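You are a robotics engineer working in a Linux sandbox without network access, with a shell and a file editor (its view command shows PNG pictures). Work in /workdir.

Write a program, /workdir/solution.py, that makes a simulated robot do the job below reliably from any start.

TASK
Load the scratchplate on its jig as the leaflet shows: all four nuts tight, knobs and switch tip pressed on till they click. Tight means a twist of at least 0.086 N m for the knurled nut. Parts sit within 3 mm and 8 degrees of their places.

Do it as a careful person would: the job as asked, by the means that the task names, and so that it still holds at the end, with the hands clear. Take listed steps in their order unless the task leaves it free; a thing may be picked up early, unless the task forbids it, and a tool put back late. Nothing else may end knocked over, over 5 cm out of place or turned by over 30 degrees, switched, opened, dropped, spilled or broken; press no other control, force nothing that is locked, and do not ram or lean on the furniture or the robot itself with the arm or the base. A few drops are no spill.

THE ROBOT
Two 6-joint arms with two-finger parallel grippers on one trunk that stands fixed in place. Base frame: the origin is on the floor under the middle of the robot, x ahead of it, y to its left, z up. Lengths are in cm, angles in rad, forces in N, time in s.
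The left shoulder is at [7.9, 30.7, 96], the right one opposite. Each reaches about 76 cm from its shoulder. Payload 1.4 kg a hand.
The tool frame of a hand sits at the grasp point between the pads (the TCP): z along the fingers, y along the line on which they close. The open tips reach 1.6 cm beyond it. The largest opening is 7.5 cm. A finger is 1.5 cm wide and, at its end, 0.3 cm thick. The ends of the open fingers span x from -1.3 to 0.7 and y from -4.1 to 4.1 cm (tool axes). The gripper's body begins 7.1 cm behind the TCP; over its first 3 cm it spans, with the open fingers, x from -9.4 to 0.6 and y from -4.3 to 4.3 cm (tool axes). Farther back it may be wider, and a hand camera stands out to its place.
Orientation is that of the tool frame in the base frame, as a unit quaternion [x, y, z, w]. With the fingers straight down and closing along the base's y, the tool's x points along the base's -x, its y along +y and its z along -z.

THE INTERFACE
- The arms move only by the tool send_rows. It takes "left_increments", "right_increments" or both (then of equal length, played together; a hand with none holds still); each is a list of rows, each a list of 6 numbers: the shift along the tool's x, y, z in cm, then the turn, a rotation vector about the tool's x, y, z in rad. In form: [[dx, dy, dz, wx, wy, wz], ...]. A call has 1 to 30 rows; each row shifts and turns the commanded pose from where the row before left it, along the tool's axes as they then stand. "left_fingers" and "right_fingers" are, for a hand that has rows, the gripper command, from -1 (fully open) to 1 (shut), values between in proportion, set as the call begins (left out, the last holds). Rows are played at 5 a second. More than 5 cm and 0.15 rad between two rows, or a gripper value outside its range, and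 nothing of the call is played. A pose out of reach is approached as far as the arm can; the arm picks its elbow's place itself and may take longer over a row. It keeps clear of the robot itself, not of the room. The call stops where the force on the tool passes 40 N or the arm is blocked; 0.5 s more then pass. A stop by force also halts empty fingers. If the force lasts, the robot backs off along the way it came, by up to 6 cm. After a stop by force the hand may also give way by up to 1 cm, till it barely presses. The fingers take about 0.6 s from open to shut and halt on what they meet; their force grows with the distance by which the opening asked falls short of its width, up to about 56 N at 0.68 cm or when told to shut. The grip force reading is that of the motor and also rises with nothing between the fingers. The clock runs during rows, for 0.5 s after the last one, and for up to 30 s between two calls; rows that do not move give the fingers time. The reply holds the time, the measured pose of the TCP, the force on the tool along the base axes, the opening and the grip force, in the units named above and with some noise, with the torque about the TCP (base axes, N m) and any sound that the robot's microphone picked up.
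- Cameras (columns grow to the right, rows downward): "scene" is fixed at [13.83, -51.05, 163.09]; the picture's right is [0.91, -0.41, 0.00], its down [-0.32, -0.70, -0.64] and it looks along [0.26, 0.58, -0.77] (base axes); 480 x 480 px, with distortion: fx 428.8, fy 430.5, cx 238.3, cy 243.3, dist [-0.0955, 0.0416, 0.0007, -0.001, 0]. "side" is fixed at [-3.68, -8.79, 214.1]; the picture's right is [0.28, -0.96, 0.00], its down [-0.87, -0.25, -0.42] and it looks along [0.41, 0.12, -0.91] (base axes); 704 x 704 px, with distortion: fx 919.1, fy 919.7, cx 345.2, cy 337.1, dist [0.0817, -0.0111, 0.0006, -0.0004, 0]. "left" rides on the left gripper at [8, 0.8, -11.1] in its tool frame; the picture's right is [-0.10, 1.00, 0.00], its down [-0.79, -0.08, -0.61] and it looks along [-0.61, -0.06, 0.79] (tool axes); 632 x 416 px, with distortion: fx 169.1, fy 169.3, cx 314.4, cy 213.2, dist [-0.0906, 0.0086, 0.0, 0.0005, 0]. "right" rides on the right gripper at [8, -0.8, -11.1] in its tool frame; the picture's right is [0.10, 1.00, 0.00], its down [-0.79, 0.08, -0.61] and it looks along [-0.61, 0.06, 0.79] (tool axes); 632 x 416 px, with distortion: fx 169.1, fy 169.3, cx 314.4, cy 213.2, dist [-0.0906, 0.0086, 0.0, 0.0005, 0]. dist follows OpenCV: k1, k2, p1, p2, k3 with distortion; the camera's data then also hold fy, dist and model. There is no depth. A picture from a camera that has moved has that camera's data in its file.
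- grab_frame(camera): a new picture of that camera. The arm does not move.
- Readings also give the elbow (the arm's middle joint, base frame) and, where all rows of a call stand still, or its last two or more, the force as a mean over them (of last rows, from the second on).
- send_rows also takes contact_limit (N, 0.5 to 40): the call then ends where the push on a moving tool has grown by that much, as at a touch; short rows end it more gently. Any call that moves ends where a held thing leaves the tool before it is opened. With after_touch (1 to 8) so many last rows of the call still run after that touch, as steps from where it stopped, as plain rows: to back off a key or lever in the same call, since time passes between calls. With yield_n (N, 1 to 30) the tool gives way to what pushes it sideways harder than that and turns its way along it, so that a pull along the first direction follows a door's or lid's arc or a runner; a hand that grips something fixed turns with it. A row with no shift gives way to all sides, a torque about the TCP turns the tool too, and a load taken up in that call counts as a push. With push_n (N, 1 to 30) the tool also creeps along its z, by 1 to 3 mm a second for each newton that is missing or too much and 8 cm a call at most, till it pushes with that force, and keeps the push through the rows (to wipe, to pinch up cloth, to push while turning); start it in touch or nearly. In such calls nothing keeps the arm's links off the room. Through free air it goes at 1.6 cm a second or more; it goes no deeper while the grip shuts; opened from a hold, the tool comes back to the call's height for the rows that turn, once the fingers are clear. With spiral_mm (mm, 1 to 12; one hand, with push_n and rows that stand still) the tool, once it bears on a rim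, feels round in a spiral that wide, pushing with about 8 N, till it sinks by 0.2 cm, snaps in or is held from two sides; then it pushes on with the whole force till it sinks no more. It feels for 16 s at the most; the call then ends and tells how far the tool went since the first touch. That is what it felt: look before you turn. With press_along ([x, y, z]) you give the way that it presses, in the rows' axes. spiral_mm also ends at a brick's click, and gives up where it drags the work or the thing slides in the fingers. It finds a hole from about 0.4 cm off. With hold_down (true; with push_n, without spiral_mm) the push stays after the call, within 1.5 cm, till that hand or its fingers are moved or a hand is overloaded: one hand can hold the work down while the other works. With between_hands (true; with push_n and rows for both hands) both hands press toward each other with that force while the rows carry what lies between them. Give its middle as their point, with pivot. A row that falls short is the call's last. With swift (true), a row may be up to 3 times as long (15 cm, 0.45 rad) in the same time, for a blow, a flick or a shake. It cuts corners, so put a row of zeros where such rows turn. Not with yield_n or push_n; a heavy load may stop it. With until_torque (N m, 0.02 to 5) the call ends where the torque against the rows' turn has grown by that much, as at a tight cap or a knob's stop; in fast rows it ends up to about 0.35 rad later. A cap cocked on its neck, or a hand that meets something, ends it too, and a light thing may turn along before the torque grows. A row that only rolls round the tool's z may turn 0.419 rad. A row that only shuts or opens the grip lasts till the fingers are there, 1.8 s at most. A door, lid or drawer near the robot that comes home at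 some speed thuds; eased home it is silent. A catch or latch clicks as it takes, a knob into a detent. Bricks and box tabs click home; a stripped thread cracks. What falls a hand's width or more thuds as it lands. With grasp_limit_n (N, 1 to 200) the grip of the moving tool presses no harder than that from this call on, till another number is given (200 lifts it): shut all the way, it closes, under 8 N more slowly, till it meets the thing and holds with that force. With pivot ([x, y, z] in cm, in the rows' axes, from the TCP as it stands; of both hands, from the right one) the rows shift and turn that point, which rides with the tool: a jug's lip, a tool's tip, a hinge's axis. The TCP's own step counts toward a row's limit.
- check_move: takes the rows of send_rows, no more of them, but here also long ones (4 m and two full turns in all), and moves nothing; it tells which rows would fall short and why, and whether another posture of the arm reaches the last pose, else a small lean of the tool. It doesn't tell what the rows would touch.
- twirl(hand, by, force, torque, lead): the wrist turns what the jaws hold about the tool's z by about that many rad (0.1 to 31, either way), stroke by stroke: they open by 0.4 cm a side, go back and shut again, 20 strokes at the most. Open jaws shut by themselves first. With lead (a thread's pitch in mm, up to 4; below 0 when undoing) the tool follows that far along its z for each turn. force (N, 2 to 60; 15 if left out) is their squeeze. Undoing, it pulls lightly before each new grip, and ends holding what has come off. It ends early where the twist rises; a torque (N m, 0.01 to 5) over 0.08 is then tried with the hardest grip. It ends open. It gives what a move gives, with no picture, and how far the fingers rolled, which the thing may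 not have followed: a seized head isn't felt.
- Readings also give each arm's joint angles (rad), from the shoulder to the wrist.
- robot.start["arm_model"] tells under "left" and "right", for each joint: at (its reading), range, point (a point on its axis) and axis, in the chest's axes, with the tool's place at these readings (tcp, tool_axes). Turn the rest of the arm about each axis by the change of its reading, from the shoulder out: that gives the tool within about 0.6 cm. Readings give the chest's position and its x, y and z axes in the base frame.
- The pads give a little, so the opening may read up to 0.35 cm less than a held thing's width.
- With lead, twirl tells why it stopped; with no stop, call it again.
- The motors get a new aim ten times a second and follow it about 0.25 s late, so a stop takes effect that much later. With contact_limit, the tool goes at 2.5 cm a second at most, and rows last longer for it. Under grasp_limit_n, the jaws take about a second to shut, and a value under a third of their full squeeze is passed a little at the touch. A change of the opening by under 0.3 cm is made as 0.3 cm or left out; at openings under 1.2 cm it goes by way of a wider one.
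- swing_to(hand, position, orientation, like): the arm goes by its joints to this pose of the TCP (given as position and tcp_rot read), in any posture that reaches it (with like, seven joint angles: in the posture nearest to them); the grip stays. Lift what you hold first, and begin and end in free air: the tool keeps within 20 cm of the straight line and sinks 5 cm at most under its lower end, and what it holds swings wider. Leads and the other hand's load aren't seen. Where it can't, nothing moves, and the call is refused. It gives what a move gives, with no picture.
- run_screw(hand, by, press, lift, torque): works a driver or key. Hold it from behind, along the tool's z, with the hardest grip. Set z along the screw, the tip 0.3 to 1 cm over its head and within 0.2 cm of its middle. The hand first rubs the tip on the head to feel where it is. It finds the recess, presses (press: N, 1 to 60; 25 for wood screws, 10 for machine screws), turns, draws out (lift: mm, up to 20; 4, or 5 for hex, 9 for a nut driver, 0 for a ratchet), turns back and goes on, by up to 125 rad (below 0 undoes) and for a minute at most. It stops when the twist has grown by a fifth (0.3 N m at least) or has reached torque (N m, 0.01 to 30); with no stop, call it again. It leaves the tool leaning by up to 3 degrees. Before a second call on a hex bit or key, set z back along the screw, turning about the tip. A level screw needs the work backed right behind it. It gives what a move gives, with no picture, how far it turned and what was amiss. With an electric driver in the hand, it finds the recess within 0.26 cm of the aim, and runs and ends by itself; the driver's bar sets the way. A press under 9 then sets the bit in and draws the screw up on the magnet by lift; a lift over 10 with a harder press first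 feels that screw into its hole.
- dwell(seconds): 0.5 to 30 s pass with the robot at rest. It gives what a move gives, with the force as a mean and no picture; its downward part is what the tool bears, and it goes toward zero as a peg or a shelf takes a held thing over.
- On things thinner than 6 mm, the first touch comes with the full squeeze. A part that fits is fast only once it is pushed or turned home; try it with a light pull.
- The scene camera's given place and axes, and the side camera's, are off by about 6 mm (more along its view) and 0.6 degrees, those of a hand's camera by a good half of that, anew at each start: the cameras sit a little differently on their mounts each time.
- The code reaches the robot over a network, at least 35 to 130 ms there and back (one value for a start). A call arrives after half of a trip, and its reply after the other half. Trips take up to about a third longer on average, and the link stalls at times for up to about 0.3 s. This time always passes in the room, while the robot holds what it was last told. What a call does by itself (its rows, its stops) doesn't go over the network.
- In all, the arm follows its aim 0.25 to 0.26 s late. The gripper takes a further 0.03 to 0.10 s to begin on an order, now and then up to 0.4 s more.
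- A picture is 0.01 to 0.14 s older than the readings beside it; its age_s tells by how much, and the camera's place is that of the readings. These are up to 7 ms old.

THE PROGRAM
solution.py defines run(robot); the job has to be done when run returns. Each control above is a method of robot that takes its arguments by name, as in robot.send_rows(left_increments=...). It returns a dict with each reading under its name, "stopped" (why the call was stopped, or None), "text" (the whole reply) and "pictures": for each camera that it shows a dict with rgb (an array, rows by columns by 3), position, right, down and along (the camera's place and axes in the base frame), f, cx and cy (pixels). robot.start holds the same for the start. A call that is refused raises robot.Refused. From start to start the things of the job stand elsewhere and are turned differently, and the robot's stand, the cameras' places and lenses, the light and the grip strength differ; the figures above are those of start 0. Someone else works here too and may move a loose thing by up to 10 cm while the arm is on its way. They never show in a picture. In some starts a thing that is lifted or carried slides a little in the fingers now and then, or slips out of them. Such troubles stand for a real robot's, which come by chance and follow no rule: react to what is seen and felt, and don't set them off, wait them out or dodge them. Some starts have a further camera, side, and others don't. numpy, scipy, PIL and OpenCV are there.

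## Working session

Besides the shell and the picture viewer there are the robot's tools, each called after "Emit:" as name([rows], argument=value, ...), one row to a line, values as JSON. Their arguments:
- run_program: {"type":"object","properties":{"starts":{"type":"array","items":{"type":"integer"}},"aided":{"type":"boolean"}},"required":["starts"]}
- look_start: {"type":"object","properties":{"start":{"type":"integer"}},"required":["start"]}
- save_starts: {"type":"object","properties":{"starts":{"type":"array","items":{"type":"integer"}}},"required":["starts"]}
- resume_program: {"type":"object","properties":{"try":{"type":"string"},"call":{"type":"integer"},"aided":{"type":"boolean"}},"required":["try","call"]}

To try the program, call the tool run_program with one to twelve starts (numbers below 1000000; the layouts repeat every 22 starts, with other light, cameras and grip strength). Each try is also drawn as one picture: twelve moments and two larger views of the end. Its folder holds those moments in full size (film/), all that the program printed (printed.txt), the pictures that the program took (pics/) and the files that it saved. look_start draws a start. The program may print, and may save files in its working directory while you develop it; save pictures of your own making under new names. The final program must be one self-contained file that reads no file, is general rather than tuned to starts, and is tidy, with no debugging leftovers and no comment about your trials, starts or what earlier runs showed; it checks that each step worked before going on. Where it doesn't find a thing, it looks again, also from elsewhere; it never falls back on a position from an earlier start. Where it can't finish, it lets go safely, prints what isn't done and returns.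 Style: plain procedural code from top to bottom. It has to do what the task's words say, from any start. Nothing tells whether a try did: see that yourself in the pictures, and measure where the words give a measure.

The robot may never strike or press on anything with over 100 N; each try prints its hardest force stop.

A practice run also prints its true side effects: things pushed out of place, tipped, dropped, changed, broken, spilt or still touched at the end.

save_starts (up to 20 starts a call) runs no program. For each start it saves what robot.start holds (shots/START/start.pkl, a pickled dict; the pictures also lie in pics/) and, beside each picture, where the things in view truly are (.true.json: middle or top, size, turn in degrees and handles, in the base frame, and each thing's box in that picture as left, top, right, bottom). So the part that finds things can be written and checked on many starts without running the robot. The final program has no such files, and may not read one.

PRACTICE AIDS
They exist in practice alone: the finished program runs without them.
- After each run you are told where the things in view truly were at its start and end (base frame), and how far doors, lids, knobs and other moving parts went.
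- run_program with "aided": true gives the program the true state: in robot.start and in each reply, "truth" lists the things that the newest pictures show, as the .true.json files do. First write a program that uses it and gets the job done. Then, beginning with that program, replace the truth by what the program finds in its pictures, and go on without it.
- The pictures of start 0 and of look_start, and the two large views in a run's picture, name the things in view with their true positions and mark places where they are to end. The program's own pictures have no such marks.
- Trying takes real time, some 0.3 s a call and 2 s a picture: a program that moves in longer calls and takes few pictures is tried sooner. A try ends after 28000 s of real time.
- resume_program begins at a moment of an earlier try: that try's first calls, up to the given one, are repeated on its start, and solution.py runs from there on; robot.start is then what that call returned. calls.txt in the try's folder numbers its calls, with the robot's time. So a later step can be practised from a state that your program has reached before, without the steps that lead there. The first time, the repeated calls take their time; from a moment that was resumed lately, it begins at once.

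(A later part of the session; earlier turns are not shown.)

```bash
cd /workdir && cat src/a_core.py
```

```text
"""Load a scratchplate on its jig with two soft arms and their hand cameras.

Lengths are in cm. Poses are 4 x 4 matrices. The bench frame has its origin on
the bench top under the middle of the jig, x toward the pickup slots, y to the
left, z up. Each arm calibrates itself against the jig from its own pictures.
"""
import cv2
import numpy as np
from scipy.spatial import ConvexHull
from scipy.spatial.transform import Rotation

rad = np.radians
SIDE = {"left": 1, "right": -1}
BENCH_HEIGHT = 74.0
JIG_TOP = 2.6
FULL_OPENING = 7.5
TIP_CORNER = np.array([0.6, 0.0, 1.6])
FOREARM = np.hypot(24.5, 6.0)
FOREARM_ANGLE = np.arctan2(6.0, 24.5)

state = {}


class Trouble(Exception):
    """A step did not work out."""


def note(*words):
    print(*words)


# ---------------------------------------------------------------- geometry

def turn(axis, angle):
    """Pose that turns about one axis; angle may be an array."""
    angle = np.asarray(angle, float)
    pose = np.zeros(angle.shape + (4, 4))
    i, j = (axis + 1) % 3, (axis + 2) % 3
    pose[..., 3, 3] = pose[..., axis, axis] = 1
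    pose[..., i, i] = pose[..., j, j] = np.cos(angle)
    pose[..., j, i] = np.sin(angle)
    pose[..., i, j] = -np.sin(angle)
    return pose


def shift(x, y=None, z=0.0):
    """Pose that shifts by three numbers, by a vector or by an array of vectors."""
    way = np.asarray(x, float) if y is None else np.stack(np.broadcast_arrays(x, y, z), -1)
    pose = np.zeros(way.shape[:-1] + (4, 4)) + np.eye(4)
    pose[..., :3, 3] = way
    return pose


def flat(x, y, yaw, z=0.0):
    return shift(x, y, z) @ turn(2, yaw)


def to_pose(six):
    pose = shift(six[:3])
    pose[:3, :3] = cv2.Rodrigues(np.array(six[3:6], float))[0]
    return pose


def to_six(pose):
    return np.concatenate([pose[..., :3, 3], Rotation.from_matrix(pose[..., :3, :3]).as_rotvec()], -1)


def inv(pose):
    return np.linalg.inv(pose)


def apply(pose, points):
    """Points moved by a pose, or one point moved by an array of poses."""
    if pose.ndim > 2:
        return pose[..., :3, :3] @ np.asarray(points, float) + pose[..., :3, 3]
    return np.asarray(points, float) @ pose[:3, :3].T + pose[:3, 3]


def wrap(angle, period=2 * np.pi):
    return (angle + period / 2) % period - period / 2


def yaw_of(pose):
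    return np.arctan2(pose[..., 1, 0], pose[..., 0, 0])


def norm(vector):
    return float(np.linalg.norm(vector))


def jacobian(function, x, step=1e-5):
    value = function(x)
    return value, np.stack([(function(x + step * e) - value) / step for e in np.eye(len(x))], -1)


DOWN = turn(1, np.pi).round()


def hand_pose(corner, heading, lean, bank=0.0):
    """Tool pose with the fingers' lower corner at a point, leaning out along a heading."""
    return shift(corner) @ turn(2, heading) @ turn(1, -lean) @ turn(0, bank) @ DOWN @ shift(-TIP_CORNER)


def hand_angles(pose):
    heading, pitch, bank = Rotation.from_matrix((pose @ DOWN)[:3, :3]).as_euler("ZYX")
    return np.array([heading, -pitch, bank])


def corner_of(pose):
    return apply(pose, TIP_CORNER)


# -------------------------------------------------------------- kinematics

LINKS = [(shift(0, 0, 0), 2, 0.0), (shift(2, 0, 0), 1, 0.0), (shift(0, 0, 26.4), 1, -np.pi / 2),
         (shift(24.5, 0, 6), 1, -np.pi / 2), (shift(0, 0, -7.4), 0, 0.0), (shift(0, 0, 0), 2, 0.0)]
WRIST = np.array([-4.4, 0, -16.63])
FLANGE = shift(WRIST) @ DOWN
CAMERA_MOUNT = {"left": to_pose([8.054, 0.787, -11.067, -0.4963, -0.5480, 1.6015]),
                "right": to_pose([8.035, -0.799, -11.053, -0.5338, -0.4840, 1.4154])}

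# Arm errors: base (6), joint offsets (6), sag of the pitch joints (3), tool (6).
ERROR_SPREAD = np.array([1.5, 1.5, 1.0, 0.006, 0.006, 0.02, 0.015, 0.015, 0.015, 0.035, 0.035, 0.035,
                         0.01, 0.01, 0.01, 0.1, 0.1, 0.1, 0.005, 0.005, 0.005])


def forward(hand, joints):
    pose = shift(6, 30 * SIDE[hand], 96)
    for i, (link, axis, zero) in enumerate(LINKS):
        pose = pose @ link @ turn(axis, joints[..., i] + zero)
    return pose @ FLANGE


def inverse(hand, pose):
    """Joint angles for read poses, and by how much the arm is too short for them."""
    x, y, z = np.moveaxis(apply(pose, WRIST) - [6, 30 * SIDE[hand], 96], -1, 0)
    azimuth = np.arctan2(y, x)
    local = turn(2, -azimuth) @ pose
    swing = np.arcsin(np.clip(local[..., 1, 2], -1, 1))
    pitch = np.arctan2(local[..., 0, 2], -local[..., 2, 2])
    roll = yaw_of(turn(0, -swing) @ turn(1, pitch) @ local @ DOWN)
    out, up = np.hypot(x, y) - 2 - 7.4 * np.sin(pitch), z + 7.4 * np.cos(pitch)
    span = np.hypot(out, up)
    bend = np.arccos(np.clip((span ** 2 - 26.4 ** 2 - FOREARM ** 2) / (2 * 26.4 * FOREARM), -1, 1))
    shoulder = np.pi / 2 - np.arctan2(up, out) - np.arctan2(FOREARM * np.sin(bend), 26.4 + FOREARM * np.cos(bend))
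    elbow = bend + FOREARM_ANGLE
    return np.stack([azimuth, shoulder, elbow, np.pi - shoulder - elbow - pitch, swing, roll], -1), span - 26.4 - FOREARM


def correction(hand, joints, errors):
    """What lies between the read tool pose and the true one, in the tool frame."""
    pitches = np.cumsum(joints[..., 1:4], -1)
    hand_load = np.sin(pitches[..., 2])
    forearm_load = np.sin(pitches[..., 1] - FOREARM_ANGLE) + 0.35 * hand_load
    bent = joints + errors[6:12]
    bent[..., 1:4] += errors[12:15] * np.stack(
        [np.sin(pitches[..., 0]) + 0.6 * forearm_load, forearm_load, hand_load], -1)
    return inv(forward(hand, joints)) @ forward(hand, bent) @ to_pose(errors[15:21])


def true_pose(hand, read):
    """Bench pose of the tool for a read pose."""
    arm = state[hand]
    base = inv(state["bench"] @ to_pose(arm["errors"][:6]))
    return base @ read @ correction(hand, inverse(hand, read)[0], arm["errors"]) @ arm["drift"]


def read_pose(hand, pose):
    """The pose that the arm has to read for the tool to be at a bench pose."""
    arm = state[hand]
    wanted = read = state["bench"] @ to_pose(arm["errors"][:6]) @ pose @ inv(arm["drift"])
    for _ in range(3):
        read = wanted @ inv(correction(hand, inverse(hand, read)[0], arm["errors"]))
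    return read


def slack(hand, read):
    """Room left to the nearest limit of the arm, in rad; below zero is out of reach."""
    joints, short = inverse(hand, read)
    _, shoulder, elbow, pitch, swing, roll = np.moveaxis(joints, -1, 0)
    return np.min([elbow - 0.52 - 0.05 * np.maximum(short, 0), 2.85 - elbow, shoulder + 0.7, 1.50 - abs(pitch),
                   1.45 - abs(swing), 2.03 - abs(roll)], 0)


def reach(hand, pose):
    return slack(hand, read_pose(hand, pose))


def calibrate(hand):
    """Fit the arm's errors to all camera poses that were measured against the jig."""
    arm = state[hand]
    sights = arm["sights"][:12] + arm["sights"][12:][-60:]
    reads, cameras, weights = (np.array(column) for column in zip(*sights))
    joints = np.array([inverse(hand, read)[0] for read in reads])
    seen = inv(cameras)

    def misses(errors):
        tool = inv(state["bench"] @ to_pose(errors[:6])) @ reads @ correction(hand, joints, errors)
        return np.einsum("nij,nj->ni", weights, to_six(seen @ tool @ arm["mount"]))

    for _ in range(3):
        miss, slope = jacobian(misses, arm["errors"])
        trust = 1 / np.sqrt(1 + (miss ** 2).sum(1) / 20) if len(sights) > 3 else np.ones(len(sights))
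        rows = (slope * trust[:, None, None]).reshape(-1, len(ERROR_SPREAD))
        arm["errors"] = arm["errors"] - np.linalg.solve(
            rows.T @ rows + np.diag(ERROR_SPREAD ** -2),
            rows.T @ (miss * trust[:, None]).ravel() + arm["errors"] / ERROR_SPREAD ** 2)


# ------------------------------------------------------------------ motion

SHAKE = np.array([0.004, 0.004, -0.007, 0.008, 0.009, 0.009])
LEAD_LIMIT = np.array([0.8, 0.8, 0.8, 0.04, 0.04, 0.04])


def reading(hand, name):
    return state["reply"][hand + "_" + name]


def measured(hand):
    pose = shift(reading(hand, "position"))
    pose[:3, :3] = Rotation.from_quat(reading(hand, "tcp_rot")).as_matrix()
    return pose


def where(hand):
    """Bench pose of the tool, by the readings."""
    return true_pose(hand, measured(hand))


def play(hand, reads, opening=None, **options):
    """Send the tool through a list of read poses; False if it was stopped."""
    arm = state[hand]
    if opening is not None:
        options[hand + "_fingers"] = float(np.clip(1 - 2 * opening / FULL_OPENING, -1, 1))
    for first in range(0, len(reads), 30):
        rows = []
        for read in reads[first:first + 30]:
            rows.append(to_six(inv(arm["command"]) @ read).tolist())
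            arm["command"] = read
        state["reply"] = state["robot"].send_rows(**{hand + "_increments": rows}, **options)
        state["heard"] += [line for line in state["reply"]["text"].split("\n") if "sound" in line or "heard" in line]
        if state["reply"]["stopped"] or "out of reach" in state["reply"]["text"]:
            note(hand, "arm stopped:", state["reply"]["stopped"] or "out of reach")
            arm["command"] = measured(hand)
            arm["aim"] = where(hand)
            return False
    return True


def between(start, end, step):
    """Tool poses from one to another, the fingertips going straight."""
    a, b = corner_of(start), corner_of(end)
    angles, change = hand_angles(start), wrap(hand_angles(end) - hand_angles(start))
    count = int(np.ceil(max(norm(b - a) / step, norm(change) / 0.12, 1)))
    shares = np.arange(1, count + 1)[:, None] / count
    return list(hand_pose(a + (b - a) * shares, *(angles + change * shares).T))


def fine_steps(start, reads):
    """The same path with no row longer than the robot allows."""
    path = []
    for read in reads:
        six = to_six(inv(start) @ read)
        count = int(np.ceil(max(norm(six[:3]) / 4.5, norm(six[3:]) / 0.14, 1)))
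        path += [start @ to_pose(six * k / count) for k in range(1, count)] + [read]
        start = read
    return path


def shaken(hand, read, count=6, size=0.8):
    """A dying shake of all joints, which frees them from their friction."""
    joints = inverse(hand, read)[0]
    rest = inv(forward(hand, joints)) @ read
    return [forward(hand, joints + SHAKE * share * (-1) ** k) @ rest
            for k, share in enumerate(np.linspace(size, 0.15, count))] + [read]


def move(hand, *poses, step=3.0, shake=0, rest=0, **options):
    """Move through bench poses. step is the way per row, one value or one for each pose."""
    arm = state[hand]
    path, last = [], arm["aim"]
    for pose, length in zip(poses, np.broadcast_to(step, len(poses))):
        path += between(last, pose, length)
        last = pose
    reads = read_pose(hand, np.array(path))
    if slack(hand, reads).min() < min(-0.12, slack(hand, arm["command"]) - 0.05):
        raise Trouble("a pose is out of reach")
    reads = fine_steps(arm["command"], shift(arm["lead"][:3]) @ reads @ to_pose([0, 0, 0, *arm["lead"][3:]]))
    arm["hurried"] = not shake and rest < 3 and norm(corner_of(last) - corner_of(arm["aim"])) > 1
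    if shake:
        reads += shaken(hand, reads[-1], shake)
    arm["aim"] = last
    return play(hand, reads + reads[-1:] * rest, **options)


def lag(hand):
    """By how much the tool falls short of its aim: a shift in base axes and a turn in its own."""
    wanted, got = read_pose(hand, state[hand]["aim"]), measured(hand)
    return np.concatenate([wanted[:3, 3] - got[:3, 3], to_six(inv(got) @ wanted)[3:]])


def settle(hand, *poses, within=0.04, tries=3, **options):
    """Move through poses in free air and correct the last one till the readings agree."""
    arm = state[hand]
    for _ in range(tries):
        if not move(hand, *poses, shake=6, **options):
            return False
        miss = lag(hand)
        if norm(miss[:3]) < within and norm(miss[3:]) < within / 6:
            break
        arm["lead"] = np.clip(arm["lead"] + 0.7 * miss, -LEAD_LIMIT, LEAD_LIMIT)
        poses, options = poses[-1:], {}
    return True


def fingers(hand, opening, force=200.0, rows=3):
    """Set the opening; at zero the fingers shut with the given force. Returns the opening read."""
    play(hand, [state[hand]["command"]] * rows, opening, grasp_limit_n=float(force))
    return reading(hand, "gripper_width")


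def begin(robot):
    state.clear()
    state.update(robot=robot, reply=robot.start, heard=[], bench=shift(0, 0, BENCH_HEIGHT), parts=[], wall=np.inf)
    for hand in SIDE:
        state[hand] = dict(errors=np.zeros(len(ERROR_SPREAD)), drift=np.eye(4), command=measured(hand), lead=np.zeros(6),
                           mount=CAMERA_MOUNT[hand], sights=[], finger_edges=[], hurried=False, held=None, parked=False)
        state[hand]["aim"] = where(hand)
```

```bash
cd /workdir && cat src/b_see.py
```

```text
# ---------------------------------------------------------------- pictures

EDGE_BLEED = 0.2


def project(view, points):
    """Pixels of points given in the camera's frame."""
    k1, k2, p1, p2 = view["dist"][:4]
    depth = np.maximum(points[..., 2], 1e-3)
    x, y = points[..., 0] / depth, points[..., 1] / depth
    r2 = np.minimum(x * x + y * y, 12)
    gain = 1 + k1 * r2 + k2 * r2 * r2
    return np.stack([(x * gain + 2 * p1 * x * y + p2 * (r2 + 2 * x * x)) * view["f"] + view["cx"],
                     (y * gain + p1 * (r2 + 2 * y * y) + 2 * p2 * x * y) * view["fy"] + view["cy"]], -1)


def pixels(view, points):
    """Pixels of bench points."""
    return project(view, apply(inv(view["pose"]), points))


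def in_frame(view, spots, border=4):
    height, width = view["rgb"].shape[:2]
    return ((spots[..., 0] > border) & (spots[..., 0] < width - 1 - border)
            & (spots[..., 1] > border) & (spots[..., 1] < height - 1 - border))


def sample(image, spots, method=cv2.INTER_CUBIC):
    grid = np.clip(spots, -1e4, 1e4).astype(np.float32).reshape(len(spots), -1, 2)
    values = cv2.remap(image, grid, None, method, borderMode=cv2.BORDER_REPLICATE)
    return values.reshape(spots.shape[:-1] + image.shape[2:])


def make_view(picture):
    view = {key: picture[key] for key in ("rgb", "f", "cx", "cy")}
    view["fy"] = picture.get("fy", picture["f"])
    view["dist"] = np.array(picture.get("dist", np.zeros(5)), float)
    view["soft"] = cv2.GaussianBlur(picture["rgb"].astype(np.float32), (0, 0), 0.7)
    u, _, v = np.linalg.svd(np.array([picture["right"], picture["down"], picture["along"]]).T)
    view["given"] = shift(picture["position"])
    view["given"][:3, :3] = u @ v
    view["pose"] = inv(state["bench"]) @ view["given"]
    view["hidden"] = np.zeros(picture["rgb"].shape[:2], np.uint8)
    return view


def find_edges(image, spots, normals, span):
    """The steepest fall of brightness along each normal: its place and its steepness."""
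    steps = np.arange(-span - 1, span + 1.01, 0.5)
    profile = sample(image, spots[:, None] + steps[None, :, None] * normals[:, None])
    fall, steps = profile[:, :-2] - profile[:, 2:], steps[1:-1]
    best = np.clip(np.argmax(fall * np.exp(-0.3 * (steps / span) ** 2), 1), 1, len(steps) - 2)
    before, peak, after = (fall[np.arange(len(best)), best + k] for k in (-1, 0, 1))
    offset = steps[best] + 0.5 * np.clip(0.5 * (before - after) / np.minimum(before - 2 * peak + after, -1e-6), -1, 1)
    return spots + offset[:, None] * normals, np.where(abs(offset) < span, peak, 0)


def edge_normals(view, pose, points, along, outward):
    """Pixels of edge points and the picture's normals there, pointing the outward way."""
    spots = project(view, apply(pose, points))
    tangent = project(view, apply(pose, points + 0.01 * along)) - spots
    normals = tangent[:, ::-1] * [1, -1] / (np.linalg.norm(tangent, axis=1, keepdims=True) + 1e-12)
    side = ((project(view, apply(pose, points + 0.01 * outward)) - spots) * normals).sum(1)
    return spots, normals * np.sign(side)[:, None]


# ------------------------------------------------------------- own fingers

FINGER_EDGES = [((-0.49, 0.0, 1.57), (-1.88, 0.0, -0.03), 8, (0, -1, 0)),
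                ((-1.88, 0.0, -0.03), (-5.13, 0.24, -3.59), 6, (0, -1, 0)),
                ((0.64, 0.28, 1.6), (0.64, 0.76, -1.16), 8, (0, 1, 0)),
                ((0.64, 0.76, -1.16), (0.66, 2.28, -4.84), 16, (0, 1, 0)),
                ((0.6, 0.0, 1.58), (-0.49, 0.0, 1.57), 2, (0, -1, 0)),
                ((0.6, 0.1, 1.59), (0.63, 0.18, 1.59), 1, (0, 0, 1))]
FINGER_BLOCKS = [[(0.62, 0, 1.6), (0.62, 0.28, 1.6), (-0.5, 0, 1.6), (0.64, 0.76, -1.16), (0.64, 0, -1.16),
                  (-2.9, 0.07, -1.16)],
                 [(0.64, 0.76, -1.16), (0.64, 0, -1.16), (-2.9, 0.07, -1.16), (0.66, 2.3, -4.84),
                  (0.66, 2.6, -6.7), (-7.5, 0.3, -6.0), (-7.5, 2.6, -7.0)]]
BODY_BLOCKS = [[(x, y, z) for x, z in ((0.7, -6.6), (-9.4, -7), (0.9, -10.4)) for y in (-4.9, 4.9)],
               [(x, y, z) for x in (-7.5, -1.0) for y in (-3.0, 3.0) for z in (-10, -15)]]


def on_finger(points, side, opening):
    return np.asarray(points, float) * [1, side, 1] + [0, side * opening / 2, 0]


def fit_mount(hand, view, opening):
    """Refine where the camera sits on the hand from the outline of the empty fingers."""
    arm = state[hand]
    points, along, outward = [], [], []
    for side in (1, -1):
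        for start, end, count, way in FINGER_EDGES:
            start, end = on_finger([start, end], side, opening)
            for share in (np.arange(count) + 0.8) / (count + 0.6):
                points.append(start + share * (end - start))
                along.append(end - start)
                outward.append(np.multiply(way, [1, side, 1]))
    points, along, outward = np.array(points), np.array(along), np.array(outward)
    grey = view["soft"].mean(2)
    spread = np.array([0.25, 0.25, 0.35, 0.004, 0.004, 0.004])
    offset = to_six(inv(CAMERA_MOUNT[hand]) @ arm["mount"])
    for span in (3, 2) if len(arm["finger_edges"]) > 2 else (10, 7, 5, 3, 2):
        spots, normals = edge_normals(view, inv(arm["mount"]), points, along, outward)
        found, steep = find_edges(-grey, spots, normals, span)
        good = (steep > 5) & (sample(grey, found - 1.6 * normals) < 80)
        edges = arm["finger_edges"] + [(points[good], found[good], normals[good])]
        known, seen, ways = (np.vstack(column) for column in zip(*edges))

        def misses(six):
            spots = project(view, apply(inv(CAMERA_MOUNT[hand] @ to_pose(six)), known))
            return ((spots - seen) * ways).sum(1) - EDGE_BLEED

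        for _ in range(3):
            miss, slope = jacobian(misses, offset)
            weight = 4 / (1 + (miss / max(0.3, span / 5)) ** 2) / np.sqrt(len(edges))
            offset = offset - np.linalg.solve(slope.T @ (weight[:, None] * slope) + np.diag(spread ** -2),
                                              slope.T @ (weight * miss) + offset / spread ** 2)
        arm["mount"] = CAMERA_MOUNT[hand] @ to_pose(offset)
    arm["finger_edges"] = edges


def hand_mask(hand, view, opening):
    """Pixels that the hand itself covers."""
    mask = np.zeros(view["rgb"].shape[:2], np.uint8)
    blocks = [on_finger(block, side, opening) for block in FINGER_BLOCKS for side in (1, -1)] + BODY_BLOCKS
    for block in blocks:
        spots = project(view, apply(inv(state[hand]["mount"]), block))
        cv2.fillConvexPoly(mask, cv2.convexHull(np.round(spots * 16).astype(np.int32)), 1, shift=4)
    return cv2.dilate(mask, np.ones((3, 3), np.uint8))


# ----------------------------------------------------------------- the jig

SLOTS = [(2.5, 7.6), (2.5, 2.0), (2.5, -3.6)]
STUDS = [(-4.8, 4.8), (-4.8, 0.0), (-4.8, -4.8), (-3.6, -9.5)]


def oblong(length, width, radius=0.0, middle=(0, 0), count=5):
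    """Outline of a rectangle with round corners, anticlockwise."""
    outline = []
    for k, (sx, sy) in enumerate(((1, 1), (-1, 1), (-1, -1), (1, -1))):
        for angle in (k + np.linspace(0, 1, count if radius else 1)) * np.pi / 2:
            point = (sx * (length / 2 - radius) + radius * np.cos(angle), sy * (width / 2 - radius) + radius * np.sin(angle))
            if not outline or min(norm(np.subtract(point, outline[i])) for i in (0, -1)) > 1e-6:
                outline.append(point)
    return np.array(outline) + middle


def disc(diameter, middle=(0, 0), count=24):
    angles = np.arange(count) * 2 * np.pi / count
    return np.c_[np.cos(angles), np.sin(angles)] * diameter / 2 + middle


def pot_pocket(middle):
    angles = np.linspace(-1.78, 1.78, 15)
    return np.vstack([np.c_[np.cos(angles), np.sin(angles)] * 1.235, [(-1.945, 0.845), (-1.945, -0.845)]]) + middle


JIG_OUTLINE = oblong(18.0, 26.6, 0.86)
POCKETS = ([oblong(8.44, 2.49, 1.245, slot, 7) for slot in SLOTS]
           + [oblong(1.7, 1.9, 0, STUDS[0]), pot_pocket(STUDS[1]), pot_pocket(STUDS[2]), oblong(2.48, 1.99, 0, STUDS[3])])


def edge_points(outline, height, spacing, sign=1):
    """Points, tangents and outward normals along an anticlockwise outline."""
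    rows = []
    for start, end in zip(outline, np.roll(outline, -1, 0)):
        length = norm(end - start)
        dx, dy = (end - start) / length
        count = max(1, int(round(length / spacing)))
        for share in (np.arange(count) + 0.75) / (count + 0.5):
            rows.append([[*(start + share * (end - start)), height], [dx, dy, 0], [sign * dy, -sign * dx, 0]])
    return np.array(rows)


JIG_EDGES = np.vstack([edge_points(JIG_OUTLINE, JIG_TOP, 0.55)]
                      + [edge_points(pocket, JIG_TOP, 0.45, -1) for pocket in POCKETS])


def track_jig(view, pose, spans, spread, edges=JIG_EDGES):
    """Camera pose from the jig's edges: the pose, its information matrix, the edges that agree and that show."""
    points, along, outward = edges.transpose(1, 0, 2)
    red, warmth = view["soft"][..., 0].copy(), view["soft"][..., 0] - view["soft"][..., 2]
    hidden = cv2.dilate(view["hidden"], np.ones((5, 5), np.uint8))
    offset = np.zeros(6)
    for span in spans:
        into = inv(pose @ to_pose(offset))
        spots, normals = edge_normals(view, into, points, along, outward)
        found, steep = find_edges(red, spots, normals, span)
        inside = sample(red, found - 2 * normals)
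        usable = (apply(into, points)[:, 2] > 1) & in_frame(view, spots) & (sample(hidden, spots, cv2.INTER_NEAREST) == 0)
        good = usable & (steep > 6) & (sample(warmth, found - 2 * normals) > 0.27 * inside)
        if good.sum() < 25:
            return pose, np.zeros((6, 6)), 0, int(usable.sum())

        def misses(six):
            spots = project(view, apply(inv(pose @ to_pose(six)), points[good]))
            return ((spots - found[good]) * normals[good]).sum(1) + EDGE_BLEED

        for _ in range(3):
            miss, slope = jacobian(misses, offset)
            weight = 4 / (1 + (miss / max(0.3, span / 6)) ** 2)
            information = slope.T @ (weight[:, None] * slope)
            offset = offset - np.linalg.solve(information + np.diag(spread ** -2),
                                              slope.T @ (weight * miss) + offset / spread ** 2)
    return pose @ to_pose(offset), information, int((abs(miss) < 0.7).sum()), int(usable.sum())


def catch_jig(view, pose, edges=JIG_EDGES):
    """Like track_jig, but from a camera pose that may be several degrees off."""
    points, _, outward = edges.transpose(1, 0, 2)
    soft = cv2.GaussianBlur(view["soft"], (0, 0), 1.4)
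    woodiness = np.clip(soft[..., 0] - soft[..., 2], 0, None) * soft[..., 0]
    sides = np.stack([apply(inv(pose), points + k * outward) for k in (-0.5, 0.5)])
    scores = []
    for a in np.linspace(-0.16, 0.16, 19):
        for b in np.linspace(-0.16, 0.16, 19):
            for c in (-0.08, 0.0, 0.08):
                values = sample(woodiness, project(view, apply(to_pose([0, 0, 0, a, b, c]), sides)), cv2.INTER_LINEAR)
                scores.append(((values[0] - values[1]).sum(), (a, b, c)))
    spread = np.array([3, 3, 3, 0.2, 0.2, 0.2])
    fits = [track_jig(view, pose @ inv(to_pose([0, 0, 0, *angles])), (12, 8, 6, 4, 3, 2, 2), spread, edges)
            for _, angles in sorted(scores, reverse=True)[:4]]
    return max(fits, key=lambda fit: fit[2])


def look(hand, steady=True):
    """A picture of a hand's camera, with its bench pose and that of the tool. steady: the hand touches nothing."""
    arm = state[hand]
    if arm["hurried"]:
        state["reply"], arm["hurried"] = state["robot"].dwell(seconds=0.5), False
    view = make_view(state["robot"].grab_frame(camera=hand)["pictures"][hand])
    view["hand"], view["opening"] = hand, reading(hand, "gripper_width")
    if arm["held"] is None and view["opening"] > 4.5 and len(arm["finger_edges"]) < 10:
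        fit_mount(hand, view, view["opening"])
    view["mount"], view["hidden"] = arm["mount"], hand_mask(hand, view, view["opening"])
    view["read"] = view["given"] @ inv(CAMERA_MOUNT[hand])
    view["read"][:3, 3] = reading(hand, "position")
    view["pose"] = true_pose(hand, view["read"]) @ arm["mount"]
    locate(view, steady)
    return view


def locate(view, steady):
    """Correct a view's pose by the jig, where that shows, and teach the arm from it."""
    hand, arm = view["hand"], state[view["hand"]]
    carry(hand, view["pose"] @ inv(arm["mount"]))
    shown = np.ones(len(JIG_EDGES), bool)
    for planes in solids(state["parts"]):
        shown &= ~behind(JIG_EDGES[:, 0], view["pose"][:3, 3], planes, -0.15)
    if len(arm["sights"]) < 3:
        pose, information, agreeing, usable = catch_jig(view, view["pose"], JIG_EDGES[shown])
    else:
        spread = np.array([0.15, 0.15, 0.15, 0.006, 0.006, 0.006]) * (1 if len(arm["sights"]) > 7 else 4)
        pose, information, agreeing, usable = track_jig(view, view["pose"], (5, 3, 2, 2), spread, JIG_EDGES[shown])
    view["fixed"], view["agree"] = agreeing > max(40 if arm["sights"] else 90, 0.65 * usable), (agreeing, usable)
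    if view["fixed"]:
        view["pose"] = pose
        if steady:
            cover = inv(information + np.eye(6)) + np.diag(np.array([0.05, 0.05, 0.05, 0.0015, 0.0015, 0.0015]) ** 2)
            arm["sights"].append((view["read"], pose, np.linalg.cholesky(inv(cover)).T))
            calibrate(hand)
        arm["drift"] = arm["drift"] @ inv(true_pose(hand, view["read"])) @ pose @ inv(arm["mount"])
    view["tool"] = view["pose"] @ inv(arm["mount"])
    carry(hand, view["tool"])


def from_above(view, height, xs, ys):
    """The picture laid out on a level plane, rows along x, and where it is valid."""
    grid = np.stack([*np.meshgrid(xs, ys, indexing="ij"), np.full((len(xs), len(ys)), height)], -1)
    points = apply(inv(view["pose"]), grid)
    spots = project(view, points)
    valid = (points[..., 2] > 1) & in_frame(view, spots, 1) & (sample(view["hidden"], spots, cv2.INTER_NEAREST) == 0)
    return sample(view["soft"], spots, cv2.INTER_LINEAR), valid


def jig_guesses(view):
    """Scored places (x, y, yaw) where the view shows something like the jig."""
    cell = 0.5
    xs, ys = np.arange(5, 105, cell), np.arange(-70, 90, cell)
    image, valid = from_above(view, JIG_TOP, xs, ys)
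    wood = ((image[..., 0] > 1.45 * image[..., 2]) & (image[..., 0] > 1.03 * image[..., 1])
            & (image[..., 1] > 0.68 * image[..., 0]) & (image[..., 0] > 100))
    evidence = np.where(valid, np.where(wood, 1.0, -1.0), 0).astype(np.float32)
    guesses = []
    for yaw in np.arange(-np.pi, np.pi, rad(6)):
        stencil = np.zeros((81, 81), np.float32)
        for outlines, value in (([oblong(22, 30.6, 2)], -1.2), ([JIG_OUTLINE], 1), (POCKETS, -3)):
            for outline in outlines:
                spots = outline @ turn(2, yaw)[:2, :2].T / cell + 40
                cv2.fillConvexPoly(stencil, np.round(spots[:, ::-1] * 16).astype(np.int32), value, shift=4)
        scores = cv2.filter2D(evidence, -1, stencil - 0.15 * (stencil > 0), borderType=cv2.BORDER_CONSTANT)
        i, j = np.unravel_index(np.argmax(scores), scores.shape)
        guesses.append((float(scores[i, j]), xs[i], ys[j], yaw))
    return sorted(guesses, reverse=True)[:2]


def set_bench(pose):
    aims = {hand: read_pose(hand, state[hand]["aim"]) for hand in SIDE}
    state["bench"] = pose
    for hand in SIDE:
        state[hand]["aim"] = true_pose(hand, aims[hand])


def find_jig():
    """Set the bench frame: guess from all cameras, confirm with the left hand's."""
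    robot, level = state["robot"], shift(0, 0, BENCH_HEIGHT)
    fixed = [name for name in robot.start["pictures"] if name not in SIDE]
    for corner, heading in (((40, 26, 19), 0.0), ((34, 20, 20), -0.35), ((32, 28, 20), 0.45), ((46, 18, 20), -0.2)):
        set_bench(level)
        move("left", hand_pose(corner, heading, 0.35), rest=3)
        views = [make_view(robot.grab_frame(camera=name)["pictures"][name]) for name in fixed]
        view = make_view(robot.grab_frame(camera="left")["pictures"]["left"])
        fit_mount("left", view, reading("left", "gripper_width"))
        view["hidden"] = hand_mask("left", view, reading("left", "gripper_width"))
        for _, x, y, yaw in sorted(sum((jig_guesses(one) for one in views + [view]), []), reverse=True):
            bench = level @ flat(x, y, yaw)
            pose, _, agreeing, usable = catch_jig(view, inv(bench) @ view["given"])
            if agreeing > max(150, 0.55 * usable):
                for one in views:
                    seen, _, count, _ = track_jig(one, inv(bench) @ one["given"], (4, 3, 2, 2),
                                                  np.array([1, 1, 1, 0.03, 0.03, 0.05]))
                    if count > 200:
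                        found = one["given"] @ inv(seen)
                        bench = level @ flat(found[0, 3], found[1, 3], yaw_of(found))
                set_bench(bench)
                return
    raise Trouble("the jig was not found")
```

```bash
cd /workdir && cat src/c_parts.py
```

```text
# ------------------------------------------------------------------- parts

def prism(outline, bottom, top, sharp=False):
    """An upright convex solid: its bounding planes and points along its edges."""
    rim = edge_points(outline, 0.0, 0.3)
    sides = np.roll(outline, -1, 0) - outline
    normals = np.c_[sides[:, 1], -sides[:, 0]] / np.linalg.norm(sides, axis=1, keepdims=True)
    planes = np.vstack([np.c_[normals, np.zeros(len(normals)), -(normals * outline).sum(1)],
                        [[0, 0, 1, -top], [0, 0, -1, bottom]]])
    return dict(outline=outline, bottom=bottom, top=top, rim=rim, planes=planes, sharp=sharp)


def stadium(length, width):
    return oblong(length, width, width / 2, count=6)


def rod(diameter, bottom, top):
    return prism(disc(diameter, count=max(12, int(diameter * 11))), bottom, top)


def box(length, width, bottom, top, middle=(0, 0)):
    return prism(oblong(length, width, 0, middle), bottom, top, True)


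SHAPES = {
    "pickup": [prism(stadium(8.36, 2.42), 0, 0.12), prism(stadium(6.47, 1.26), 0.12, 1.7),
               prism(stadium(6.6, 1.39), 1.7, 1.85)],
    "cap": [prism(stadium(6.98, 1.84), 0, 1.82)],
    "switch": [box(1.53, 1.76, 0, 2.53), rod(0.87, 2.53, 3.32), rod(0.38, 3.32, 4.93)],
    "pot": [rod(2.38, 0, 1.3), box(0.9, 1.56, 0, 1.18, (-1.44, 0)), rod(0.86, 1.3, 2.23), rod(0.59, 2.23, 3.63)],
    "jack": [box(2.35, 1.85, 0, 2.18), rod(0.91, 2.18, 3.07)],
    "nut": [rod(1.52, 0, 0.38), rod(0.98, 0.37, 0.38)],
    "knob": [rod(1.9, 0, 1.43)],
    "tip": [rod(0.7, 0, 1.5)],
}


PLATE_OUTLINE = np.array([
    (6.95, 11.4), (6.4, 11.52), (5.7, 11.45), (5.25, 11.22), (4.45, 10.6), (2.95, 10.2), (1.75, 10.13), (-1.2, 10.13),
    (-2.3, 10.28), (-3.65, 10.68), (-4.5, 11.22), (-5.5, 12.12), (-6.2, 12.48), (-6.7, 12.56), (-7.35, 12.44),
    (-7.76, 12.2), (-8.03, 11.8), (-8.13, 11.2), (-7.72, 8.9), (-7.52, 6.5), (-7.52, -5.05), (-7.33, -7.0),
    (-6.9, -8.85), (-6.55, -9.9), (-5.85, -10.9), (-4.95, -11.58), (-4.0, -11.92), (-3.3, -11.98), (-2.2, -11.82),
    (-1.63, -11.52), (-1.2, -10.9), (-0.48, -8.45), (0.08, -7.24), (0.55, -6.9), (1.45, -6.58), (2.05, -6.48),
    (7.0, -6.37), (7.5, -6.18), (7.88, -5.77), (8.13, -4.5), (8.12, -0.7), (7.78, 9.45), (7.6, 10.75), (7.35, 11.12)])
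PLATE_HOLES = [stadium(7.1, 1.92) + slot for slot in SLOTS] + [disc(1.0, stud, 12) for stud in STUDS]
PLATE_THICKNESS = 0.2
SHAPES["plate"] = np.vstack([edge_points(PLATE_OUTLINE, PLATE_THICKNESS * 0.75, 0.6)]
                            + [edge_points(hole, PLATE_THICKNESS * 0.75, 0.35, -1) for hole in PLATE_HOLES])


PLATE_BODIES = [prism(piece[ConvexHull(piece).vertices], 0, PLATE_THICKNESS)
                for piece in (PLATE_OUTLINE[PLATE_OUTLINE[:, 1] > -7.3], PLATE_OUTLINE[19:33])]
JIG_BODY = prism(JIG_OUTLINE, 0, JIG_TOP)


def moved_planes(planes, pose):
    return planes @ inv(pose)


def hull_planes(points):
    return np.unique(ConvexHull(points).equations.round(5), axis=0)


def behind(points, eye, planes, margin=0.03):
    """Which points a convex solid hides from the eye."""
    start, end = points @ planes[:, :3].T + planes[:, 3] + margin, planes[:, :3] @ eye + planes[:, 3] + margin
    share = start / np.where(abs(start - end) < 1e-9, 1e-9, start - end)
    enter = np.where(start > 0, np.where(end > 0, 2, share), 0).max(1)
    leave = np.where((start <= 0) & (end > 0), share, 1).min(1)
    return enter < leave


def seen_edges(shape, eye):
    """Points, tangents and outward normals of a shape's edges that show from an eye, in its frame."""
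    rows = []
    for solid in shape:
        rim = solid["rim"]
        facing = ((eye - rim[:, 0]) * rim[:, 2]).sum(1) > 0
        for height, way in ((solid["top"], 1), (solid["bottom"], -1)):
            edge = rim[facing | (way * (eye[2] - height) > 0)].copy()
            edge[:, 0, 2] = height
            rows.append(edge)
        front = solid["planes"][:-2] @ np.append(eye, 1) > 0
        count = max(1, int((solid["top"] - solid["bottom"]) / 0.25))
        heights = solid["bottom"] + (np.arange(count) + 1) / (count + 1) * (solid["top"] - solid["bottom"])
        for k in np.flatnonzero((front != np.roll(front, 1)) | (front & solid["sharp"])):
            outward = solid["planes"][k, :3] + solid["planes"][:-2][k - 1, :3]
            rows.append([[[*solid["outline"][k], z], [0, 0, 1], outward] for z in heights])
    rows = np.vstack(rows)
    for solid in shape if len(shape) > 1 else ():
        rows = rows[~behind(rows[:, 0], eye, solid["planes"])]
    return rows


def hand_solids(view):
    """The hand's own solids in a view, as planes in the bench frame."""
    tool = view["pose"] @ inv(view["mount"])
    blocks = [on_finger(block, side, view["opening"]) for block in FINGER_BLOCKS for side in (1, -1)]
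    return [moved_planes(hull_planes(block), tool) for block in blocks + BODY_BLOCKS]


def shown_edges(view, shape, pose, others=()):
    """Edges of a shape at a bench pose that neither the hand nor other solids hide in a view."""
    eye = view["pose"][:3, 3]
    rows = shape if isinstance(shape, np.ndarray) else seen_edges(shape, apply(inv(pose), eye))
    points = apply(pose, rows[:, 0])
    if "solids" not in view:
        view["solids"] = hand_solids(view)
    keep = in_frame(view, pixels(view, points)) & (apply(inv(view["pose"]), points)[:, 2] > 1)
    for planes in view["solids"]:
        keep &= ~behind(points, eye, planes, -0.1)
    for planes in others:
        keep &= ~behind(points, eye, planes)
    return rows[keep]


def contrast(view):
    """The picture with its dark tones spread, and the local direction of its edges."""
    if "tones" not in view:
        view["tones"] = 110 * np.log(view["soft"] + 25)
        across, down = (cv2.Sobel(view["tones"], -1, *order) / 8 for order in ((1, 0), (0, 1)))
        grain = np.dstack([(across ** 2 - down ** 2).mean(2), 2 * (across * down).mean(2), (across ** 2 + down ** 2).mean(2)])
        grain = cv2.GaussianBlur(grain, (0, 0), 0.6)
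        view["grain"] = grain[..., :2] / (grain[..., 2:] + 16)
    return view["tones"], view["grain"]


def edge_agreement(view, spots, normals):
    """From -1 to 1 for each spot: how well an edge of the picture runs across the normal there."""
    grain = sample(contrast(view)[1], spots, cv2.INTER_LINEAR)
    return grain[..., 0] * (normals[:, 0] ** 2 - normals[:, 1] ** 2) + grain[..., 1] * 2 * normals[:, 0] * normals[:, 1]


def search_pose(views, shape, poses, others=()):
    """The best of many poses, all near the middle one, by the edges in the views."""
    middle, total, count = poses[len(poses) // 2], np.zeros(len(poses)), 0
    for view in views:
        rows = shown_edges(view, shape, middle, others)
        if len(rows) > 5:
            into = inv(view["pose"]) @ poses
            normals = edge_normals(view, into[len(poses) // 2], *rows.transpose(1, 0, 2))[1]
            spots = project(view, np.einsum("kij,nj->kni", into[:, :3, :3], rows[:, 0]) + into[:, None, :3, 3])
            total += edge_agreement(view, spots, normals).sum(1)
            count += len(rows)
    return poses[np.argmax(total)], total.max() / (count + 10)


def nearest_edges(view, spots, normals, span):
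    """The strongest change of colour along each normal: how far off it is, and its strength."""
    steps = np.arange(-span - 1, span + 1.01, 0.5)
    along = normals[:, ::-1] * [1, -1]
    line = spots[:, None] + steps[None, :, None] * normals[:, None]
    profile = sum(sample(contrast(view)[0], line + k * along[:, None]) for k in (-0.7, 0.7)) / 2
    change, steps = profile[:, 2:] - profile[:, :-2], steps[1:-1]
    strength = np.sqrt((change ** 2).mean(2))
    peaks = (strength[:, 1:-1] >= strength[:, :-2]) & (strength[:, 1:-1] >= strength[:, 2:])
    best = 1 + np.argmax(peaks * np.minimum(strength[:, 1:-1], 25) * np.exp(-(steps[1:-1] / span) ** 2), 1)
    before, peak, after = (strength[np.arange(len(best)), best + k] for k in (-1, 0, 1))
    offset = steps[best] + 0.5 * np.clip(0.5 * (before - after) / np.minimum(before - 2 * peak + after, -1e-6), -1, 1)
    rise = change[np.arange(len(best)), best].mean(1)
    return offset + PART_BLEED * np.tanh(rise / 20), np.where(peaks.any(1), peak, 0)


PART_BLEED = 0.33


def fit_pose(views, shape, pose, spread, others=(), frame=None, spans=(2.5, 2, 1.5, 1.5)):
    """Refine a shape's pose by its edges. spread: how far it may be off, along and about the frame's axes."""
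    frame = pose if frame is None else frame
    spread, offset = np.maximum(spread, 1e-4), np.zeros(6)

    def placed(six):
        return frame @ to_pose(six) @ inv(frame) @ pose

    for span in spans:
        found = []
        for view in views:
            rows = shown_edges(view, shape, placed(offset), others)
            if len(rows) > 5:
                spots, normals = edge_normals(view, inv(view["pose"]) @ placed(offset), *rows.transpose(1, 0, 2))
                away, strength = nearest_edges(view, spots, normals, span)
                found.append((view, rows[:, 0], spots + away[:, None] * normals, normals, strength))
        if not found:
            return pose, 0.0
        trust = np.concatenate([np.clip((strength - 2.5) / 8, 0, 1) for *_, strength in found])

        def misses(six):
            return np.concatenate([((pixels(view, apply(placed(six), points)) - seen) * normals).sum(1)
                                   for view, points, seen, normals, _ in found])

        for _ in range(2):
            miss, slope = jacobian(misses, offset)
            weight = 2 * trust / (1 + (miss / (span / 3.5)) ** 2)
            offset = offset - np.linalg.solve(slope.T @ (weight[:, None] * slope) + np.diag(spread ** -2),
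                                              slope.T @ (weight * miss) + offset / spread ** 2)
    return placed(offset), float((trust * (abs(miss) < 0.6)).sum() / (len(miss) + 5))


# ------------------------------------------------------------ finding them

def tints(view):
    """Lightness, redness and blueness of each pixel, as logarithms, against the green bench top."""
    if "tints" not in view:
        logs = np.log(view["soft"] + 6)
        values = np.dstack([logs.mean(2), logs[..., 0] - logs[..., 1], logs[..., 2] - logs[..., 1]])
        green = values[(view["hidden"] == 0) & (values[..., 1] + values[..., 2] < -0.2) & (values[..., 1] < -0.02)]
        view["tints"] = values - (np.median(green, 0) if len(green) > 500 else np.array([4.6, -0.15, -0.23])).astype(np.float32)
    return view["tints"]


COLOURS = {
    "green": ((0.0, 0.0, 0.0), (0.6, 0.06, 0.06)),
    "cream": ((0.65, 0.24, 0.02), (0.25, 0.06, 0.07)),
    "black": ((-0.9, 0.22, 0.12), (0.5, 0.07, 0.10)),
    "steel": ((0.3, 0.22, 0.08), (0.45, 0.06, 0.09)),
    "brass": ((-0.1, 0.43, -0.55), (0.5, 0.10, 0.25)),
    "shell": ((-0.4, 0.85, -0.28), (0.5, 0.22, 0.25)),
    "coil": ((-1.0, 0.72, -0.55), (0.5, 0.25, 0.35)),
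    "amber": ((0.0, 0.66, -0.75), (0.5, 0.14, 0.3)),
}


def likeness(values, colours):
    """From 0 to 1: how much tints look like the nearest of some colours."""
    return np.max([np.exp(-0.3 * (((values - COLOURS[name][0]) / COLOURS[name][1]) ** 2).sum(-1))
                   for name in colours.split()], 0)


# What shows of each kind: colours, height, filled outline, holes in it, weight.
PATCHES = {
    "plate": [("shell", 1.4, PLATE_OUTLINE, PLATE_HOLES, 1.0)],
    "cap": [("cream", 1.8, stadium(7.0, 1.8), [], 1.0)],
    "pickup": [("black coil", 0.3, stadium(8.3, 2.3), [], 0.9), ("steel", 1.9, stadium(6.0, 0.6), [], 0.6)],
    "jack": [("black", 1.9, oblong(2.35, 1.85), [], 0.8), ("steel", 2.8, disc(0.9), [], 0.6)],
    "pot": [("steel", 1.3, disc(2.3), [], 0.8), ("brass", 3.1, disc(0.6), [], 0.5),
            ("brass coil", 1.1, oblong(0.7, 1.5, 0, (-1.55, 0)), [], 0.5)],
    "knob": [("black", 1.3, disc(1.9), [], 1.3)],
    "nut": [("brass", 1.75, disc(1.5), [disc(0.8)], 1.3)],
    "switch": [("steel", 2.55, oblong(1.55, 1.75), [], 0.9), ("steel", 3.2, disc(0.8), [], 0.5)],
    "tip": [("amber", 0.4, oblong(1.5, 0.7), [], 1.3)],
}
COUNTS = {"plate": 1, "cap": 3, "pickup": 3, "jack": 1, "pot": 2, "knob": 2, "nut": 4, "switch": 1, "tip": 1}
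PERIODS = {"plate": 2 * np.pi, "pot": 2 * np.pi, "knob": 0.0, "nut": 0.0}
REST_HEIGHTS = {"plate": 1.2, "nut": 1.38, "tip": 0.35}
CELL = 0.2
LYING = turn(1, np.pi / 2) @ shift(0, 0, -0.75)


def resting(kind, x, y, yaw):
    """Pose of a loose part as it lies about on the bench."""
    return flat(x, y, yaw, REST_HEIGHTS.get(kind, 0.0)) @ (LYING if kind == "tip" else np.eye(4))


def colour_layer(views, colours, height, xs, ys):
    """For a level grid: how much its points look like some colours, in the mean over the views."""
    grid = np.stack([*np.meshgrid(xs, ys, indexing="ij"), np.full((len(xs), len(ys)), height)], -1).astype(np.float32)
    total, weights = 0.0, 2e-5
    for view in views:
        points = apply(inv(view["pose"]), grid)
        spots = project(view, points)
        distance = np.linalg.norm(points, axis=-1)
        valid = (points[..., 2] > 1) & in_frame(view, spots, 2) & (sample(view["hidden"], spots, cv2.INTER_NEAREST) == 0)
        weight = valid * (view["pose"][2, 3] - height) / distance ** 3
        if colours not in view:
            view[colours] = likeness(tints(view), colours).astype(np.float32)
        total, weights = total + weight * sample(view[colours], spots, cv2.INTER_LINEAR), weights + weight
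    return (total / weights).astype(np.float32)


def stencil(outline, holes, yaw):
    """Weights that sum the inside of an outline and subtract a band round it."""
    half = int(np.linalg.norm(outline, axis=1).max() / CELL) + 5
    fine = np.zeros((8 * half + 4,) * 2, np.uint8)
    for shape, value in [(outline, 255)] + [(hole, 0) for hole in holes]:
        spots = (shape @ turn(2, yaw)[:2, :2].T / CELL + half) * 4 + 1.5
        cv2.fillPoly(fine, [np.round(spots[:, ::-1] * 16).astype(np.int32)], value, shift=4)
    band = cv2.dilate(fine, cv2.getStructuringElement(cv2.MORPH_ELLIPSE, (29, 29))) - cv2.dilate(fine, np.ones((5, 5)))
    inside, band = (cv2.resize(mask.astype(np.float32), None, fx=0.25, fy=0.25, interpolation=cv2.INTER_AREA)
                    for mask in (fine, band))
    return inside / inside.sum() - band / band.sum()


def candidates(views, kind, region, count):
    """The places in a region (x from, x to, y from, y to) whose colours look most like a kind."""
    margin = 14 if kind == "plate" else 5
    xs, ys = (np.arange(low - margin, high + margin, CELL) for low, high in (region[:2], region[2:]))
    layers = [colour_layer(views, colours, height, xs, ys) for colours, height, *_ in PATCHES[kind]]
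    yaws = np.arange(0, PERIODS.get(kind, np.pi) + 1e-3, rad(4 if kind == "plate" else 10))
    best, best_yaw = np.full(layers[0].shape, -9.0), np.zeros(layers[0].shape)
    for yaw in yaws:
        scores = sum(weight * cv2.filter2D(layer, -1, stencil(outline, holes, yaw))
                     for layer, (_, _, outline, holes, weight) in zip(layers, PATCHES[kind]))
        best_yaw[scores > best] = yaw
        best = np.maximum(best, scores)
    edge = int(margin / CELL)
    best[:edge], best[-edge:], best[:, :edge], best[:, -edge:] = -9, -9, -9, -9
    found = []
    for _ in range(count):
        i, j = np.unravel_index(np.argmax(best), best.shape)
        found.append((float(best[i, j]), xs[i], ys[j], best_yaw[i, j]))
        best[max(0, i - 7):i + 8, max(0, j - 7):j + 8] = -9
    return found


def corners(solid):
    return np.vstack([np.c_[solid["outline"], np.full(len(solid["outline"]), z)] for z in (solid["bottom"], solid["top"])])


def bodies(kind):
    return PLATE_BODIES if kind == "plate" else SHAPES[kind]


def solids(parts, but=None):
    """The parts' convex solids as planes in the bench frame."""
    return [moved_planes(solid["planes"], part["pose"]) for part in parts if part is not but
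            for solid in bodies(part["kind"])]


def carry(hand, tool):
    """Move the held part along with the tool."""
    part = state[hand]["held"]
    if part:
        part["pose"] = tool @ part["grip"]


def nearest_views(views, pose, count):
    """The views that show a place best."""
    def worth(view):
        point = apply(inv(view["pose"]), pose[:3, 3] + [0, 0, 1])
        spot = project(view, point)[None]
        clear = point[2] > 1 and in_frame(view, spot, 10)[0] and not sample(view["hidden"], spot, cv2.INTER_NEAREST)[0]
        return clear * view["pose"][2, 3] / norm(point) ** 3
    return [view for view in sorted(views, key=worth, reverse=True)[:count] if worth(view) > 0]


def nudges(pose, reach_by, count, yaws=(0.0,)):
    """Poses on a level grid round one, turned about the upright; the given one is in the middle."""
    steps = np.linspace(-reach_by, reach_by, count)
    x, y, yaw = (grid.ravel() for grid in np.meshgrid(steps, steps, yaws, indexing="ij"))
    return flat(pose[0, 3] + x, pose[1, 3] + y, yaw) @ shift(-pose[0, 3], -pose[1, 3]) @ pose


def colour_match(views, kind, pose):
    """From 0 to 1: how well the views show a kind's colours at a pose."""
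    base = pose @ inv(resting(kind, 0, 0, 0))
    matches, weights = [], []
    for colours, height, outline, holes, weight in PATCHES[kind]:
        middle = outline.mean(0)
        inner = middle + (edge_points(outline, height, 0.4)[:, 0, :2] - middle) * (0.85 if holes else 0.6)
        points = apply(base, np.c_[inner, np.full(len(inner), height)])
        values = []
        for view in views:
            spots = pixels(view, points)
            clear = in_frame(view, spots) & (sample(view["hidden"], spots, cv2.INTER_NEAREST) == 0)
            values += list(likeness(sample(tints(view), spots, cv2.INTER_LINEAR), colours)[clear])
        matches.append(np.mean(values) if values else 0.0)
        weights.append(weight)
    return float(np.average(matches, weights=weights))


LEVEL = np.array([0.2, 0.2, 0.04, 0.0, 0.0, 0.06])


def pin_down(views, kind, pose, reach_by=0.4, others=(), any_yaw=False):
    """Best pose of a resting part near a guess, and how well its edges and its colours fit."""
    period = PERIODS.get(kind, np.pi)
    yaws = np.linspace(-0.12, 0.12, 7) * (0.4 if kind == "plate" else 1) if period else (0.0,)
    about = shift(pose[:3, 3])
    fits = []
    for yaw in np.arange(0, period - 0.01, np.pi / 12) if any_yaw and period else (0.0,):
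        guess = about @ turn(2, yaw) @ inv(about) @ pose
        found, edges = search_pose(views, SHAPES[kind], nudges(guess, reach_by, 2 * int(reach_by / 0.1) + 1, yaws), others)
        fits.append((edges + 0.6 * colour_match(views, kind, found), edges, found))
    _, edges, found = max(fits, key=lambda fit: fit[0])
    found, _ = fit_pose(views, SHAPES[kind], found, LEVEL * [1, 1, 1, 1, 1, period > 0], others, shift(found[:3, 3]))
    return found, edges, colour_match(views, kind, found)


def overlap(kind, pose, part):
    """Whether a kind at a pose would stand where another part is."""
    points = apply(inv(part["pose"]) @ pose, [corners(solid).mean(0) for solid in bodies(kind)])
    return any((points @ solid["planes"][:-2, :3].T + solid["planes"][:-2, 3]).max(1).min() < 0.3
               for solid in bodies(part["kind"]))


def identify(views, kind, known, region):
    """The most likely loose part of a kind that is not among the known ones, or None."""
    jig = moved_planes(JIG_BODY["planes"], np.eye(4))
    found = []
    for colour, x, y, yaw in candidates(views, kind, region, 30 if kind == "nut" else COUNTS[kind] + 5):
        pose = resting(kind, x, y, yaw)
        if colour > 0.15 and not any(overlap(kind, pose, part) for part in known + [one for _, one in found]):
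            near = nearest_views(views, pose, 5)
            pose, edges, match = pin_down(near, kind, pose, 0.4, [jig], kind in ("pot", "jack", "switch"))
            found.append((colour + edges + match, dict(kind=kind, pose=pose, placed=False, marks=(colour, edges, match))))
    return sorted(found, key=lambda one: -one[0])
```

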